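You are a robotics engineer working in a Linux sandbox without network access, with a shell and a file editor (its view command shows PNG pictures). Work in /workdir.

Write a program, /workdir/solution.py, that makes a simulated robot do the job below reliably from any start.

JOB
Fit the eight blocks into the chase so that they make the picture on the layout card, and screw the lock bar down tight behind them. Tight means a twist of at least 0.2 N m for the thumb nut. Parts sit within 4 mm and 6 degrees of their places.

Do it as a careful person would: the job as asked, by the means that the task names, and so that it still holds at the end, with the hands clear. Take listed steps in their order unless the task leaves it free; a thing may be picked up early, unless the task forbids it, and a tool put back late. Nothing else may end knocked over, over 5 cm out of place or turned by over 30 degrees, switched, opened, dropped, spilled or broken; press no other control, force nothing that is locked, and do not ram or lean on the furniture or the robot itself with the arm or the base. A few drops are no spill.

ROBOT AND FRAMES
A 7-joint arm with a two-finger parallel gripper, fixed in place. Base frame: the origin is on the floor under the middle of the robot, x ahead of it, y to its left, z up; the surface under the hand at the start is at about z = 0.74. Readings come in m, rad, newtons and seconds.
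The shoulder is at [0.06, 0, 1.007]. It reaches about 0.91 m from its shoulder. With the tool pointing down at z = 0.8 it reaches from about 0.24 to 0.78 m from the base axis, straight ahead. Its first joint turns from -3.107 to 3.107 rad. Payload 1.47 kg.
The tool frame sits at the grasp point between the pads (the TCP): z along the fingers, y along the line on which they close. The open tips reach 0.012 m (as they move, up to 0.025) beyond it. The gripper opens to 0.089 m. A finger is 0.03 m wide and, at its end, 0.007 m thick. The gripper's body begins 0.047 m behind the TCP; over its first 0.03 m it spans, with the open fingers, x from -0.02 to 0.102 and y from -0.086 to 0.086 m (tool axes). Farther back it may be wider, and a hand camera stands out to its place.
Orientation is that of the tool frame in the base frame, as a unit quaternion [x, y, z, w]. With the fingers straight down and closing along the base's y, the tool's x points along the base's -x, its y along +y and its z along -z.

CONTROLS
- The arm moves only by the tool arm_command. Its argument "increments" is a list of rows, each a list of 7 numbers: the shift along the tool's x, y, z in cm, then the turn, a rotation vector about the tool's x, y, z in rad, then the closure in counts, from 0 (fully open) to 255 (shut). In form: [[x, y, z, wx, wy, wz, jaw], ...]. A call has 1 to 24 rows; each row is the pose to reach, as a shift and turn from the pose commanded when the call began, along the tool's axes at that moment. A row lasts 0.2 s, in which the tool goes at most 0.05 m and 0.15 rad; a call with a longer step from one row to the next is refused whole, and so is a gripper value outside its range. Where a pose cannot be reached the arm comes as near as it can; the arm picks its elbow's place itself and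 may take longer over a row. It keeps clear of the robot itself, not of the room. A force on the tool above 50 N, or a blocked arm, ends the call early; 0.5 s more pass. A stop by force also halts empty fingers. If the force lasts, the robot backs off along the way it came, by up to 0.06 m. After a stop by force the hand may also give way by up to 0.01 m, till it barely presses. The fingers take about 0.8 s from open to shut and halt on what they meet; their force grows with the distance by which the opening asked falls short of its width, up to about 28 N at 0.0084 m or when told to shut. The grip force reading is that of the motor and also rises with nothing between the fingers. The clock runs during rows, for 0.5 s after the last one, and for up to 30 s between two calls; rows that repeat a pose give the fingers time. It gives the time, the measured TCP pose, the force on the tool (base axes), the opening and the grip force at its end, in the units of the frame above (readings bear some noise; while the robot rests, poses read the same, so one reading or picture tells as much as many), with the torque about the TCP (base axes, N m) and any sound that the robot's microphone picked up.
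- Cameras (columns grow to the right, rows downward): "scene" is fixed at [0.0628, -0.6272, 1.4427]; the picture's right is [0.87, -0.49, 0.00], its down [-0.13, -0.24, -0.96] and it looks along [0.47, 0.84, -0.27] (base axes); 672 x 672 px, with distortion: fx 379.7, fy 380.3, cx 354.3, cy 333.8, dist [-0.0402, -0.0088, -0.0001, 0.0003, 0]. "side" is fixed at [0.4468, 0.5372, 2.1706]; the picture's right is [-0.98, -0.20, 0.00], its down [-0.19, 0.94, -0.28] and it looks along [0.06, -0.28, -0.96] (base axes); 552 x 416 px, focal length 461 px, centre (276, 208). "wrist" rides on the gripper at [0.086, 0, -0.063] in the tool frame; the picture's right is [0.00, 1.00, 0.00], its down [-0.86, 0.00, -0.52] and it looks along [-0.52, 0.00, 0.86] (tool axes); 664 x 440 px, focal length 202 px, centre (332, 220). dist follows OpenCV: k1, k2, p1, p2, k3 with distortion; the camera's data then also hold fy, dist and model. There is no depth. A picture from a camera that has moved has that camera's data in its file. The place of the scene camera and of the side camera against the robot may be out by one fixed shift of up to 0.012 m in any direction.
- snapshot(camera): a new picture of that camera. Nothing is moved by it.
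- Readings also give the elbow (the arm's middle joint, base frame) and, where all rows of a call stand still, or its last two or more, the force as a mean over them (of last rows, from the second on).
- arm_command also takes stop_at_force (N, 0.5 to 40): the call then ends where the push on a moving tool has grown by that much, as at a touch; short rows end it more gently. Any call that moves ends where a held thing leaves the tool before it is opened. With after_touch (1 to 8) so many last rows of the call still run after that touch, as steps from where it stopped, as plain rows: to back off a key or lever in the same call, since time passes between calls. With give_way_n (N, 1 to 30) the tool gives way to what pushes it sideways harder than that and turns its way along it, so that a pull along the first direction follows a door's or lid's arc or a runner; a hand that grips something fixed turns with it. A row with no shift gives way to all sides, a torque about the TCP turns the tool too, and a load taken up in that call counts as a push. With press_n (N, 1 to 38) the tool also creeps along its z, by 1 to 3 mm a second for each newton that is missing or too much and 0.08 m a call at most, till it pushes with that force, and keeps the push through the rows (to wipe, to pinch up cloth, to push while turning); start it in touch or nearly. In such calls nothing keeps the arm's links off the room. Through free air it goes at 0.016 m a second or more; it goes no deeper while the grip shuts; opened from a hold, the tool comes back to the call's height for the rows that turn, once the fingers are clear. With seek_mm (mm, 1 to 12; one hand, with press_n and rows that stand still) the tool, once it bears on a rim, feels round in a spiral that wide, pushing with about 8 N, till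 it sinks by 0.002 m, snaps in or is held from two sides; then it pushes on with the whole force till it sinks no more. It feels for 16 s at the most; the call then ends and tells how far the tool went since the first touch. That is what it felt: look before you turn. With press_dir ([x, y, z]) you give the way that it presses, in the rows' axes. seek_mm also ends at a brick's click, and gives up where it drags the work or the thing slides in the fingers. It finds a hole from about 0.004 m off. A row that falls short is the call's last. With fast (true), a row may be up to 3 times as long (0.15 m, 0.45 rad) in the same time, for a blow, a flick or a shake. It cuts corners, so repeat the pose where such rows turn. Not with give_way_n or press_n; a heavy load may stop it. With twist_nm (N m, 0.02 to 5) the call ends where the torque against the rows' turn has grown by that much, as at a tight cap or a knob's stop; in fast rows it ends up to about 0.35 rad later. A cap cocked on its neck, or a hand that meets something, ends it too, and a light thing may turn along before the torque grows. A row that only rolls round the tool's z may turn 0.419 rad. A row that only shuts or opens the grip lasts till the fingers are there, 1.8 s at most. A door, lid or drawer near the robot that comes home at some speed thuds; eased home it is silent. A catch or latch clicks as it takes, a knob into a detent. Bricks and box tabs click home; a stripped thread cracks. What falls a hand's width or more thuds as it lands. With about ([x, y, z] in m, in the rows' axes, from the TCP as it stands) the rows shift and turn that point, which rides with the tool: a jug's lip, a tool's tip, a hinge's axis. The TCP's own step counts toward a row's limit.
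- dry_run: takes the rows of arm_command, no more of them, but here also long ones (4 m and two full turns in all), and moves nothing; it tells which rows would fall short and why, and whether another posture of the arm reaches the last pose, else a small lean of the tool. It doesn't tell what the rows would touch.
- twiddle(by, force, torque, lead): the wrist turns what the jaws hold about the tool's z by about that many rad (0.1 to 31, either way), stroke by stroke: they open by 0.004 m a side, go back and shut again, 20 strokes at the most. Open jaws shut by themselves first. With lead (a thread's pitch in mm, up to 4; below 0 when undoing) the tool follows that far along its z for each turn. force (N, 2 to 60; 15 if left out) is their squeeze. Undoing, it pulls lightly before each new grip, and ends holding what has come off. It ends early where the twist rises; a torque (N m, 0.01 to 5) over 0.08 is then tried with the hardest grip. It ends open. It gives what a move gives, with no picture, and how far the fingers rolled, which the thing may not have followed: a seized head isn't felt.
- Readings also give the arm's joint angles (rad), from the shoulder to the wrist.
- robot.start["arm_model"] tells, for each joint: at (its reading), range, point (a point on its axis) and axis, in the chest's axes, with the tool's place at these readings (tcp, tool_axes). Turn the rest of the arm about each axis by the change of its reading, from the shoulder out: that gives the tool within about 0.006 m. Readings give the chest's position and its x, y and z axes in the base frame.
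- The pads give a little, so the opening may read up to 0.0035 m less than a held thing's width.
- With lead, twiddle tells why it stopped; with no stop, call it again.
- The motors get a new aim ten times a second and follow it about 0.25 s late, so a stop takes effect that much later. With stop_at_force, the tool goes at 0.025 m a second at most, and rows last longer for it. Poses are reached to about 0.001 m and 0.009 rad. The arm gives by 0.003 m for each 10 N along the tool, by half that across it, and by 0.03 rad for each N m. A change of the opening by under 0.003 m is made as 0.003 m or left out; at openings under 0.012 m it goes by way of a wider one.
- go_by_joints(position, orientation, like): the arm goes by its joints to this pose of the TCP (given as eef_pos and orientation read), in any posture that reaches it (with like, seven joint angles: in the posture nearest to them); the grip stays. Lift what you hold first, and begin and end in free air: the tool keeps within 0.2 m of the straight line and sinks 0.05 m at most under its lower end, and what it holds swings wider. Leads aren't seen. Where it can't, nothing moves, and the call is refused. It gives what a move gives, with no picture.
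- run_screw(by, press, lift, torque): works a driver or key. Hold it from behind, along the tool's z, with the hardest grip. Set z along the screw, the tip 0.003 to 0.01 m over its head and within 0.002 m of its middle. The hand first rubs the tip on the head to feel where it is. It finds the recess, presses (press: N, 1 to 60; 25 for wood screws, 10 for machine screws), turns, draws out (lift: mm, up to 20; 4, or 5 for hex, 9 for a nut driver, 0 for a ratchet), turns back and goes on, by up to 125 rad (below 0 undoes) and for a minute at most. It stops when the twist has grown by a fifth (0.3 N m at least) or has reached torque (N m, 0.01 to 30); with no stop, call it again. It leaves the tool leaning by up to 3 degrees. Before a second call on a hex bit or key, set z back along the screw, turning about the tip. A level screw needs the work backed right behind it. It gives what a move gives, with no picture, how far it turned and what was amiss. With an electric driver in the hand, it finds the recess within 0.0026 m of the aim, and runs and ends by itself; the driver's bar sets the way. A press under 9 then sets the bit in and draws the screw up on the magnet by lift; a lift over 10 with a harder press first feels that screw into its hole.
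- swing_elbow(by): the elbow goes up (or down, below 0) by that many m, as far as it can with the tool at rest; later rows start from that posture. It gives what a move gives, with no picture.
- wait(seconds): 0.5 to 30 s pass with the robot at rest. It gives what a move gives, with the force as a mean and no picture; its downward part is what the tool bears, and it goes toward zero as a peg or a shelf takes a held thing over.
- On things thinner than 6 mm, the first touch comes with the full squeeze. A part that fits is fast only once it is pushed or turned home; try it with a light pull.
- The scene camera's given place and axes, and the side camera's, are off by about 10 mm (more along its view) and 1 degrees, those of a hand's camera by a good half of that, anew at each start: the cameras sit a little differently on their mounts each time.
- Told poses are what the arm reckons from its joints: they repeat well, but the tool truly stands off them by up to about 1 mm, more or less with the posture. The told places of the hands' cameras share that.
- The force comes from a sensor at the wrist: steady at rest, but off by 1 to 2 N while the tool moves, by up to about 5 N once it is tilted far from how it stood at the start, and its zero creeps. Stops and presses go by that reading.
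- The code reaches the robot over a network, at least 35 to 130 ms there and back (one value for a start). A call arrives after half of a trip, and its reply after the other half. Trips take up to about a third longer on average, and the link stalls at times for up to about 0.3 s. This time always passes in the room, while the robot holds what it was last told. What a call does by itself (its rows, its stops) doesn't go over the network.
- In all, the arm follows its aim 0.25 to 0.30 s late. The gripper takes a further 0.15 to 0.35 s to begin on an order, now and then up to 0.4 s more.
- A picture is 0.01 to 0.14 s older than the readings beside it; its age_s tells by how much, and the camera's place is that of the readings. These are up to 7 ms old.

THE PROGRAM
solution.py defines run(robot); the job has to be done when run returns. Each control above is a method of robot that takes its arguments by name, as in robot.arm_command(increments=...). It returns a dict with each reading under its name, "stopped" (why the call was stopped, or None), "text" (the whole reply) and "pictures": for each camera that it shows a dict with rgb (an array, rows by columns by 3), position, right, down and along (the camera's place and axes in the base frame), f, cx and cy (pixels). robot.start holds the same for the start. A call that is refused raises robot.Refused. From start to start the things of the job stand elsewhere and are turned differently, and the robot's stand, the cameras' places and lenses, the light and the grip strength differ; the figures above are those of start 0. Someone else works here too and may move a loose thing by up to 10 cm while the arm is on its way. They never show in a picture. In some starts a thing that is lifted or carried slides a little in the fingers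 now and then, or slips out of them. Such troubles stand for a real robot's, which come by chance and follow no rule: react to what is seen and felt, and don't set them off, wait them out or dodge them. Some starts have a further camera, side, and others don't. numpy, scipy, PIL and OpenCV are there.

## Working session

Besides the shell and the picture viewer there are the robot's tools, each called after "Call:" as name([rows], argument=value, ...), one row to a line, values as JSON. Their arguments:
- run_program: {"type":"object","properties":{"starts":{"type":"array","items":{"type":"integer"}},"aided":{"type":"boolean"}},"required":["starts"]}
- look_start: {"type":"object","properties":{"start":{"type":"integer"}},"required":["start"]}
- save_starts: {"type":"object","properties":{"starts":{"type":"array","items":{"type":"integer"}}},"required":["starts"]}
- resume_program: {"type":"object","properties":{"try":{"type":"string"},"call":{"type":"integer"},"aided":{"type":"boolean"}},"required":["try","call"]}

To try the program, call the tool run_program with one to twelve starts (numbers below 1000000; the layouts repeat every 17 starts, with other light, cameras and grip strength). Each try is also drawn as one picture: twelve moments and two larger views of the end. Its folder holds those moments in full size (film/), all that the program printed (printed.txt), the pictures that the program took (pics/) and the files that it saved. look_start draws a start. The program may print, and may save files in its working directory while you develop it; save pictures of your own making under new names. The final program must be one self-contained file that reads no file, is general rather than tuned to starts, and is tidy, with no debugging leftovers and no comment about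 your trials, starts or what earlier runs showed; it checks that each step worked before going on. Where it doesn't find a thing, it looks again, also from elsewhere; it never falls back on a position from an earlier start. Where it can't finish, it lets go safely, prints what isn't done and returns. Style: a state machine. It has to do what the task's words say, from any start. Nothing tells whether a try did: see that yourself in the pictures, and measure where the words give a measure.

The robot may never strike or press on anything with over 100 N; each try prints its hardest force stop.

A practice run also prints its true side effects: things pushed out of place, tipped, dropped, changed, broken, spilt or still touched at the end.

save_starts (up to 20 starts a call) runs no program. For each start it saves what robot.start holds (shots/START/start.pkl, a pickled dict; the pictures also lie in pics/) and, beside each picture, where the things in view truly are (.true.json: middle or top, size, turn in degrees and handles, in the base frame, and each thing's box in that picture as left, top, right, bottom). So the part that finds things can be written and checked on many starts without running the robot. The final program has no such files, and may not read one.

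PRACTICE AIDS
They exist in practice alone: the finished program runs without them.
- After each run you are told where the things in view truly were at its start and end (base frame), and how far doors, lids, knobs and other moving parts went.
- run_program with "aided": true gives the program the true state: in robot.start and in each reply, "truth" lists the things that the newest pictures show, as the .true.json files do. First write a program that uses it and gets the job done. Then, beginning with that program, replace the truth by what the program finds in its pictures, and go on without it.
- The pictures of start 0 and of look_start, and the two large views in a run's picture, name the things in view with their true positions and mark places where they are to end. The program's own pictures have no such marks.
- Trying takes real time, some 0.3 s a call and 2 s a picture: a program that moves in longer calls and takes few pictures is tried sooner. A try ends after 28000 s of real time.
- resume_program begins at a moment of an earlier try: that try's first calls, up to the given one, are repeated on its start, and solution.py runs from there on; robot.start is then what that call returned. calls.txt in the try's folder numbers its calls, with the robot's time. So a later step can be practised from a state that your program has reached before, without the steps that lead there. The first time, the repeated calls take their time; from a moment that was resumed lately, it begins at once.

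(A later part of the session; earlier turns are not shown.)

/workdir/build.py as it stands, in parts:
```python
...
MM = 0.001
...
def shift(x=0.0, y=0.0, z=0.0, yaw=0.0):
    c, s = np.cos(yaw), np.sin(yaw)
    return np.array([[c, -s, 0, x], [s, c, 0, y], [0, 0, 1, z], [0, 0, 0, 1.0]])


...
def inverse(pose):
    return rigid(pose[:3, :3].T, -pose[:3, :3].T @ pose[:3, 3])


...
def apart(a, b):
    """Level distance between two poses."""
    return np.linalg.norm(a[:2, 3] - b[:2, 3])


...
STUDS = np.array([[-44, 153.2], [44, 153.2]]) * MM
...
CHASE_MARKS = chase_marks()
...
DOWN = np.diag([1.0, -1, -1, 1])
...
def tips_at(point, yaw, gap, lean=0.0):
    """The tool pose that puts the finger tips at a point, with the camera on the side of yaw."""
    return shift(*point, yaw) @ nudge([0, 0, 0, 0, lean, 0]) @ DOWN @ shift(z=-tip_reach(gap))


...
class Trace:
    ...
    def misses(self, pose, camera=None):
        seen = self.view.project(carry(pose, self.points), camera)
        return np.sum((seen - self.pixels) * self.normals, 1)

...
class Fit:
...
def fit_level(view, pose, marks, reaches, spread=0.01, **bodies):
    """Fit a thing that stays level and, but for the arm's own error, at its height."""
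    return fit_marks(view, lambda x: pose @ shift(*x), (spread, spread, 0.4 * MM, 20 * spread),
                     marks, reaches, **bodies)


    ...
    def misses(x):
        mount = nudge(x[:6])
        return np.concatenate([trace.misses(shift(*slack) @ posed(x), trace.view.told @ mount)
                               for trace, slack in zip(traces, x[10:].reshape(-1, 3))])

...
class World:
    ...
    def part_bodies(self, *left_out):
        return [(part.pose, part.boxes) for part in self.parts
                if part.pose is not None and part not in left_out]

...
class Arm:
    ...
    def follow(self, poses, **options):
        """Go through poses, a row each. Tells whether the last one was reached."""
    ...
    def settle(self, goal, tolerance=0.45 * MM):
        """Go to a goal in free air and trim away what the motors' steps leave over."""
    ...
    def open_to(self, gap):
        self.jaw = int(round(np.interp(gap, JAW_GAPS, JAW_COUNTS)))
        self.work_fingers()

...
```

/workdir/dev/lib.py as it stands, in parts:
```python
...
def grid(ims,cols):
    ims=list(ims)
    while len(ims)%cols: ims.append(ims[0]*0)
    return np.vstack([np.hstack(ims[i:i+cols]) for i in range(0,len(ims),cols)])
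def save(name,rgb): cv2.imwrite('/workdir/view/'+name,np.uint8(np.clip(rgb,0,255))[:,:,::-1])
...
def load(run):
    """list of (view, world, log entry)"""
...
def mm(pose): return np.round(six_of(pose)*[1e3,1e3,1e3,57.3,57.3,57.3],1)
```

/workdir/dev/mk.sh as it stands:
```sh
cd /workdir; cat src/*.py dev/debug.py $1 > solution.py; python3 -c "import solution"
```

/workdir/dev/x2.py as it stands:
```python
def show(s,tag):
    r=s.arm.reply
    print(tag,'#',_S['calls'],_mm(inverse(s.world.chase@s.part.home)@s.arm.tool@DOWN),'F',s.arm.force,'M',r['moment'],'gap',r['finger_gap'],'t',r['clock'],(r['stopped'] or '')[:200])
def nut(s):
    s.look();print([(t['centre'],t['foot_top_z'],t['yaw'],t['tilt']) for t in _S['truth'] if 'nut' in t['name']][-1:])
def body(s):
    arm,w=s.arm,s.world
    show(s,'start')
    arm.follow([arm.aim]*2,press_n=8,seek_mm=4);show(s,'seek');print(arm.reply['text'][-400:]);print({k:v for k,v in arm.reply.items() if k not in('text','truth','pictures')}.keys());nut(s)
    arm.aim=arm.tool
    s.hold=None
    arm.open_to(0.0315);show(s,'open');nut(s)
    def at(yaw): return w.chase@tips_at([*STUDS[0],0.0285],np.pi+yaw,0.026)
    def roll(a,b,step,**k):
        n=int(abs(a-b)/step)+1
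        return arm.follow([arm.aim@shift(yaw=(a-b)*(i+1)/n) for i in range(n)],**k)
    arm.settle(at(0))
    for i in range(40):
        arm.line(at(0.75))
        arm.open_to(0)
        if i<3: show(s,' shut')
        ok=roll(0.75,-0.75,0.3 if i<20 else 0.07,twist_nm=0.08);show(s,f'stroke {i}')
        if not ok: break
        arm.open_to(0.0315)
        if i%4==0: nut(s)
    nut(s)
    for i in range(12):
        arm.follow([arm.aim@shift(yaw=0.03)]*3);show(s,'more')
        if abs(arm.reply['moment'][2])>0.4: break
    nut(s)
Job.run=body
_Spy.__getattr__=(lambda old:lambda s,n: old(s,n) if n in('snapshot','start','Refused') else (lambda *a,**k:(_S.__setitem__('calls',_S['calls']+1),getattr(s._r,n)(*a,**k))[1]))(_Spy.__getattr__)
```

```bash
cd /workdir && head -40 runs/013_start19/printed.txt
```

```text
start # 528 [   1.9   -0.    42.2   -2.2    0.1 -179.9] F [0.4 0.2 0. ] M [-0.03, 0.05, 0.0] gap 0.0252 t 595.7 
seek # 529 [  0.8   1.4  36.1   2.1   0.6 180. ] F [0.3 0.2 0.6] M [-0.07, 0.04, 0.01] gap 0.0252 t 603.4 stopped in row 2: it sank and bears again, or is held from two sides; the commanded pose is now the measured one
69, 1.929, -0.29, 0.775, -1.393]
elbow: [0.226, 0.0848, 1.2392]
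joints allow a turn about the tool's z of: [5.236, -2.094]
the tool went since the first touch: [0.0001, 0.0001, -0.0005]
chest position: [0.0001, 0.0, 1.0071]
chest axes: [[1.0, 0.0, 0.0], [0.0, 1.0, 0.0], [0.0, 0.0, 1.0]]
stopped in row 2: it sank and bears again, or is held from two sides; the commanded pose is now the measured one
dict_keys(['stopped', 'clock', 'eef_pos', 'orientation', 'force', 'mean force', 'moment', 'finger_gap', 'gripper_force', 'joint angles', 'elbow', "joints allow a turn about the tool's z of", 'the tool went since the first touch', 'chest position', 'chest axes', 'stopped in row 2'])
[([0.441, 0.384, 0.779], [0.768, 0.791], -91.0, 0)]
open # 531 [  0.8   1.4  36.    2.1   0.6 180. ] F [0.4 0.2 0.2] M [-0.03, 0.04, 0.0] gap 0.032 t 604.6 
[([0.441, 0.384, 0.779], [0.768, 0.791], -91.0, 0)]
 shut # 535 [  -0.4    0.5   40.9    0.1    0.5 -137.1] F [ 0.8  1.9 -0.1] M [0.0, 0.08, 0.02] gap 0.026 t 608.9 
stroke 0 # 536 [ -0.5   1.8  40.6   0.2  -0.4 136.7] F [2.8 4.5 0.3] M [0.11, -0.09, 0.03] gap 0.026 t 610.7 
[([0.441, 0.384, 0.779], [0.768, 0.791], -177.0, 0)]
 shut # 540 [  -0.4    0.7   41.3    0.2    0.6 -137. ] F [1.2 2.8 0.3] M [0.05, 0.12, 0.01] gap 0.026 t 617.0 
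stroke 1 # 541 [ -0.1   1.6  41.4   0.4  -0.3 137.4] F [ 2.9  5.  -0.2] M [0.14, -0.05, 0.02] gap 0.026 t 618.8 
 shut # 544 [  -0.9    0.5   41.8    0.1    0.2 -137.1] F [1.2 2.5 0. ] M [0.08, 0.1, -0.01] gap 0.0256 t 624.8 
stroke 2 # 545 [ -0.3   1.8  41.8   0.2  -0.1 137.2] F [ 3.5  4.3 -0.2] M [0.07, -0.03, 0.02] gap 0.0252 t 627.0 
stroke 3 # 549 [ -0.6   1.9  41.5   0.2  -0.2 137.3] F [ 4.7  7.2 -0.5] M [0.12, -0.07, 0.03] gap 0.0252 t 635.3 
stroke 4 # 553 [ -0.2   1.7  41.3   0.3  -0.  137.3] F [5.3 6.3 0. ] M [0.11, 0.04, 0.03] gap 0.0252 t 643.9 
[([0.441, 0.384, 0.778], [0.767, 0.79], -160.0, 0)]
stroke 5 # 560 [ -0.2   1.5  41.3   0.4  -0.2 137.2] F [3.8 6.  0. ] M [0.12, 0.0, 0.03] gap 0.0252 t 652.9 
stroke 6 # 564 [ -0.3   1.6  41.9   0.3  -0.4 137.2] F [5.3 7.4 0. ] M [0.12, 0.02, 0.03] gap 0.0252 t 660.9 
stroke 7 # 568 [  0.3   1.3  41.2   0.4  -0.3 136.8] F [5.8 5.8 0.1] M [0.1, 0.01, 0.02] gap 0.0252 t 669.1 
stroke 8 # 572 [ -0.5   2.1  41.8   0.2  -0.1 137. ] F [5.1 5.2 0.2] M [0.08, -0.02, 0.03] gap 0.0252 t 678.1 
[([0.441, 0.384, 0.777], [0.766, 0.789], -161.0, 0)]
stroke 9 # 577 [ -1.2   2.3  41.5   0.6  -0.6 137.2] F [ 4.9  6.5 -0.2] M [0.19, -0.11, 0.03] gap 0.0256 t 686.8 
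stroke 10 # 581 [ -0.9   2.2  41.7   0.4  -0.5 137.3] F [5.7 7.9 0. ] M [0.2, -0.04, 0.04] gap 0.026 t 695.0 
stroke 11 # 585 [ -0.2   1.4  41.4   0.   -0.5 137.2] F [5.2 7.7 0. ] M [0.21, -0.08, 0.02] gap 0.0252 t 703.7 
stroke 12 # 589 [ -1.3   2.2  42.    0.5  -0.4 137.2] F [4.2 7.8 0. ] M [0.24, -0.05, 0.03] gap 0.026 t 711.8 
[([0.441, 0.384, 0.776], [0.765, 0.788], -120.0, 0)]
stroke 13 # 594 [ -0.6   2.3  42.2   0.2  -0.2 137. ] F [4.6 7.  0.1] M [0.25, -0.17, 0.03] gap 0.0252 t 720.7 
stroke 14 # 598 [ -1.2   2.5  41.7   0.7  -0.7 137.2] F [ 5.8  9.8 -0.1] M [0.28, -0.13, 0.04] gap 0.026 t 729.1 
stroke 15 # 602 [ -0.2   1.5  41.6  -0.   -0.3 137.2] F [ 5.   7.8 -0.1] M [0.17, -0.17, 0.03] gap 0.0252 t 738.1 
stroke 16 # 606 [ -0.7   1.8  41.8   0.2  -0.5 137.2] F [5.9 8.2 0.4] M [0.27, -0.2, 0.03] gap 0.0252 t 746.7 
[([0.441, 0.384, 0.776], [0.764, 0.787], -43.0, 0)]
stroke 17 # 611 [ -1.7   2.8  41.8   0.1  -0.3 137.2] F [5.2 9.2 0.3] M [0.27, -0.07, 0.04] gap 0.0252 t 755.8 
stroke 18 # 615 [ -1.5   3.   41.6   0.5  -0.1 137.4] F [ 7.  11.   0.1] M [0.28, -0.06, 0.01] gap 0.0252 t 763.9 
```

```bash
cd /workdir/dev && python3 - <<'E'
s=open('x2.py').read()
a=s.index('def body');b=s.index('Job.run=body')
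s=s[:a]+'''def body(s):
    arm,w=s.arm,s.world
    def at(yaw): return w.chase@tips_at([*STUDS[0]+[-0.001,0.001],0.0275],np.pi+yaw,0.026)
    def roll(a,step,**k):
        n=int(a/step)+1
        return arm.follow([arm.aim@shift(yaw=a*(i+1)/n) for i in range(n)],**k)
    for tq in (0.12,0.16,0.2,0.25,0.3,0.35,0.4,0.5):
        arm.open_to(0.0315)
        arm.settle(at(0.4));z=arm.reply['moment'][2]
        arm.open_to(0)
        print('zero',z,arm.reply['moment'][2],'grip',arm.reply['gripper_force'],arm.gap)
        ok=roll(0.8,0.04,twist_nm=tq);show(s,f'tq {tq}')
        nut(s)
'''+s[b:]
open('x3.py','w').write(s)
E
python3 res.py 013_start19 672 x3.py
```

```text
(no output)
```

Call:
resume_program(try="013_start19", call=672, aided=true)

```text
start 19: the program ran to its end; ended at 995 s after 55 calls; force stops 0; side effects: forme nut1 is still touched; picture: runs/014_start19/film.png
truly, at the start (base frame, m): hook block middle [0.574, 0.033, 0.752], turned -149.0 degrees; large square block middle [0.131, 0.481, 0.752], turned 44.0 degrees; zigzag block middle [0.599, 0.227, 0.752], turned 162.0 degrees; branch block middle [0.244, 0.365, 0.752], turned -46.0 degrees; long block middle [0.268, 0.563, 0.752], turned 8.0 degrees; corner block middle [0.335, 0.489, 0.752], turned 168.0 degrees; short block middle [0.496, 0.126, 0.752], turned -153.0 degrees; small square block middle [0.668, 0.15, 0.752], turned 52.0 degrees; lock bar middle [0.733, 0.069, 0.757], turned 124.0 degrees; thumb nut middle [0.348, 0.393, 0.751], turned 13.0 degrees; thumb nut middle [0.357, 0.6, 0.751], turned -168.0 degrees
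truly, at the end (base frame, m): hook block middle [0.42, 0.335, 0.762], turned -44.0 degrees; large square block middle [0.467, 0.29, 0.762], turned -44.0 degrees; zigzag block middle [0.402, 0.317, 0.762], turned -44.0 degrees; branch block middle [0.421, 0.262, 0.762], turned -44.0 degrees; long block middle [0.374, 0.29, 0.762], turned -44.0 degrees; corner block middle [0.412, 0.235, 0.762], turned -44.0 degrees; short block middle [0.346, 0.281, 0.762], turned -44.0 degrees; small square block middle [0.374, 0.254, 0.762], turned -44.0 degrees; lock bar middle [0.469, 0.349, 0.767], turned -44.0 degrees; thumb nut middle [0.325, 0.423, 0.751], turned 13.0 degrees; thumb nut middle [0.441, 0.384, 0.773], turned -88.0 degrees; layout card middle [0.641, 0.455, 0.873], turned -39.0 degrees
zero 0.01 -0.02 grip 27.6 0.026
tq 0.12 # 677 [  -1.3    0.9   40.7   -0.3    0.2 -168. ] F [-1.  -1.2  0.9] M [0.19, -0.04, -0.1] gap 0.0252 t 927.2 stopped in row 7: the torque grew by the amount asked; the commanded pose is now the measured one
[([0.441, 0.384, 0.773], [0.762, 0.785], -78.0, 0)]
zero 0.01 -0.02 grip 27.7 0.026
tq 0.16 # 687 [  -1.1    1.    39.6   -0.2    0.1 -169.8] F [-0.6 -0.4  0.4] M [0.14, -0.08, -0.12] gap 0.0252 t 936.4 stopped in row 8: the torque grew by the amount asked; the commanded pose is now the measured one
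[([0.441, 0.384, 0.773], [0.762, 0.785], -79.0, 0)]
zero 0.01 0.01 grip 27.8 0.026
tq 0.2 # 696 [  -0.9    1.1   40.3   -0.6   -0.3 -172.3] F [-0.3 -0.2  0.4] M [0.09, -0.01, -0.15] gap 0.0252 t 945.7 stopped in row 8: the torque grew by the amount asked; the commanded pose is now the measured one
[([0.441, 0.384, 0.773], [0.762, 0.785], -82.0, 0)]
zero 0.0 0.02 grip 27.6 0.026
tq 0.25 # 701 [  -0.9    1.1   40.6    0.1   -0.2 -176.6] F [0.1 0.  0.2] M [0.04, -0.02, -0.06] gap 0.0252 t 953.0 stopped in row 10: the torque grew by the amount asked; the commanded pose is now the measured one
[([0.441, 0.384, 0.773], [0.762, 0.785], -84.0, 0)]
zero 0.0 0.01 grip 27.7 0.026
tq 0.3 # 706 [  -1.3    1.2   39.9    0.1   -0.2 -177.9] F [-0.1 -0.5  0.5] M [0.06, -0.01, -0.07] gap 0.0252 t 959.9 stopped in row 11: the torque grew by the amount asked; the commanded pose is now the measured one
[([0.441, 0.384, 0.773], [0.762, 0.785], -86.0, 0)]
zero 0.0 0.03 grip 27.9 0.026
tq 0.35 # 712 [ -0.5   1.4  40.7   0.1   0.1 156.8] F [3.1 2.2 0.1] M [0.12, -0.13, 0.0] gap 0.0256 t 971.2 
[([0.441, 0.384, 0.773], [0.762, 0.785], -87.0, 0)]
zero 0.0 0.03 grip 27.7 0.026
tq 0.4 # 719 [ -0.4   1.5  40.4  -0.1   0.1 156.8] F [1.8 1.9 0.1] M [0.14, -0.05, 0.01] gap 0.0256 t 983.2 
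[([0.441, 0.384, 0.773], [0.762, 0.785], -87.0, 0)]
zero 0.0 0.04 grip 28.3 0.0256
tq 0.5 # 726 [ -0.6   1.4  40.2   0.3  -0.2 157.3] F [ 2.9  1.5 -0.2] M [0.12, -0.04, 0.07] gap 0.0256 t 995.2 
[([0.441, 0.384, 0.773], [0.762, 0.785], -88.0, 0)]
cpu 0 views 8
CHASE 0.36441 0.24261 0.75077 -0.77505
```

```bash
cd /workdir/dev && cat > t5.py <<'E'
from lib import *
V=load('009_start19');c0=V[10].w.chase
V=V+load('011_start19')+load('012_start19')
ims=[]
for i,v in enumerate(V):
    w=v.w
    if i<4 or apart(v.tool,c0@shift(0,.08))>.13: continue
    if v.l['hold'] is not None: v.part.pose=v.tool@v.l['hold']
    f=fit_level(v,c0,CHASE_MARKS,(3,1.5,1.5),MM,backs=w.part_bodies())
    print(i,v.tag,v.part and v.part.name,mm(inverse(c0)@v.tool@DOWN)[[0,1,2,5]],'fit',mm(inverse(c0)@f.pose)[[0,1,2,5]],round(f.agreement,2),len(f.trace.points))
    if v.tag=='bring' and v.part.kind!='block':
        im=cv2.resize(v.raw,None,fx=1.5,fy=1.5,interpolation=cv2.INTER_CUBIC);t=f.trace
        for u,m in zip(t.pixels,t.misses(f.pose)): cv2.circle(im,tuple(np.int32(u*1.5+.75)),1,(0,255,0) if abs(m)<.8 else (255,0,0),-1)
        ims.append(im)
save('a.png',grid(ims,2))
E
python3 t5.py
```

```text
4 calibrate None [ -2.1  25.7 100.6  88.5] fit [-2.4  0.7 -1.7  0.3] 1.0 297
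5 calibrate None [-2.6 41.  61.7 90. ] fit [-2.5 -0.5 -2.6  0.2] 0.98 288
6 calibrate None [-12.9  71.1  61.    0.3] fit [ 0.2  2.6 -1.9  0.2] 0.95 248
7 calibrate None [42.2 71.6 80.6  0.4] fit [ 1.3  2.6 -0.8  0.2] 0.97 185
8 calibrate None [   7.    70.4   61.4 -179.6] fit [ 0.  -2.3 -1.4  0.1] 0.9 245
9 calibrate None [ -47.7   71.1   80.4 -175.4] fit [-0.6 -1.9 -1.   0.3] 0.98 130
13 bring short block [-40.5  13.4  72.1 179.7] fit [ 0.  -0.2 -0.2 -0.2] 0.91 102
14 inspect short block [-40.7  10.6  59.5 180. ] fit [ 0.2  0.1 -0.5  0. ] 0.99 161
18 bring small square block [ 4.9 13.4 72.1  0.5] fit [ 0.3 -0.2  0.   0. ] 0.92 195
19 inspect small square block [ 1.6 10.5 59.7 -0. ] fit [ 0.3 -0.4  0.1  0.1] 0.89 184
23 bring corner block [ 49.6  25.9  70.  180. ] fit [ 0.3 -0.2 -0.4 -0. ] 0.98 136
24 inspect corner block [  51.7   23.3   57.  -179.9] fit [ 0.2 -0.3 -0.3  0. ] 1.0 161
28 bring long block [-25.4  44.2  63.   90. ] fit [ 0.2 -0.  -0.5 -0. ] 0.96 205
29 inspect long block [-26.9  42.8  50.   90. ] fit [-0.1 -0.2 -0.5 -0.1] 0.95 191
33 bring branch block [25.7 70.8 63.6 89.7] fit [ 0.2  0.  -0.2  0. ] 0.97 202
34 inspect branch block [27.1 66.2 47.5 90. ] fit [ 0.1  0.3 -0.3  0. ] 0.96 195
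35 recover branch block [27.  65.9 67.5 90. ] fit [ 0.1  0.2 -0.3 -0. ] 0.96 208
36 survey branch block [  0.7   8.1 198.4  81.9] fit [-0.1  0.   0.3  0.1] 0.93 256
37 approach branch block [26.6 70.1 63.8 89.7] fit [ 0.1  0.2 -0.   0. ] 0.98 202
38 grasp branch block [26.9 70.1 28.1 89.7] fit [-0.   0.1 -0.3  0. ] 0.96 175
39 grasp branch block [26.4 70.1 28.6 89.4] fit [ 0.2  0.1 -0.3  0.1] 0.97 175
40 bring branch block [26.  71.8 63.9 90. ] fit [ 0.2  0.1 -0.1  0. ] 0.97 204
41 inspect branch block [26.5 69.3 49.7 90.3] fit [-0.1 -0.1 -0.3 -0. ] 0.96 192
45 bring zigzag block [-13.8  95.2  70.3  90. ] fit [-0.2  0.  -0.2 -0.1] 0.98 175
46 inspect zigzag block [-13.6  92.3  56.   90. ] fit [ 0.  -0.  -0.3 -0. ] 0.97 139
50 bring large square block [ 39.3 121.   70.8  89.9] fit [ 0.3  0.  -0.4  0.1] 0.98 131
51 inspect large square block [ 39.9 119.7  56.9  89.9] fit [ 0.1  0.  -0.1  0. ] 0.96 154
55 bring hook block [-21.9 131.   72.3 179.9] fit [0.4 0.2 0.  0.1] 1.0 44
56 inspect hook block [-21.9 134.1  59.6 179.8] fit [0.4 0.1 0.  0. ] 0.99 72
57 recover hook block [-23.  156.9  79.5  -0.1] fit [ 0.2  0.4  0.3 -0. ] 0.95 131
58 approach right thumb nut [-116.1   94.6   75.   102.3] fit [ 0.4  0.  -0.3  0. ] 0.98 51
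59 grasp right thumb nut [-116.5   94.8   29.4  102.3] fit [ 0.1 -0.  -0.1 -0.1] 0.87 29
60 grasp right thumb nut [-116.4   94.8   29.5  102.3] fit [ 0.3 -0.  -0.2 -0.1] 0.85 25
62 inspect hook block [-25.6 104.   59.   -0. ] fit [-0.2  0.1 -0.2 -0.1] 0.96 167
66 bring lock bar [  -0.3  152.7   78.  -179.7] fit [-0.2 -1.9  0.1 -0. ] 0.98 121
67 inspect lock bar [   0.3  151.3   57.  -179.9] fit [0.  0.  0.2 0. ] 0.71 109
74 bring left thumb nut [-44.5 151.3  65.2 180. ] fit [ 0.7  0.2 -0.3  0.2] 0.96 49
75 bring left thumb nut [ -41.8  151.7   55.3 -179.9] fit [ 0.5 -0.  -0.2 -0. ] 1.0 47
76 bring left thumb nut [ -42.2  151.5   54.2 -179.9] fit [ 0.5  0.  -0.4  0. ] 1.0 47
77 bring left thumb nut [-42.1 152.8  50.8  -1.8] fit [ 0.2  0.1 -0.   0. ] 1.0 47
78 bring left thumb nut [-42.2 152.8  50.9  -1.4] fit [ 0.1 -0.  -0.   0.1] 1.0 48
```

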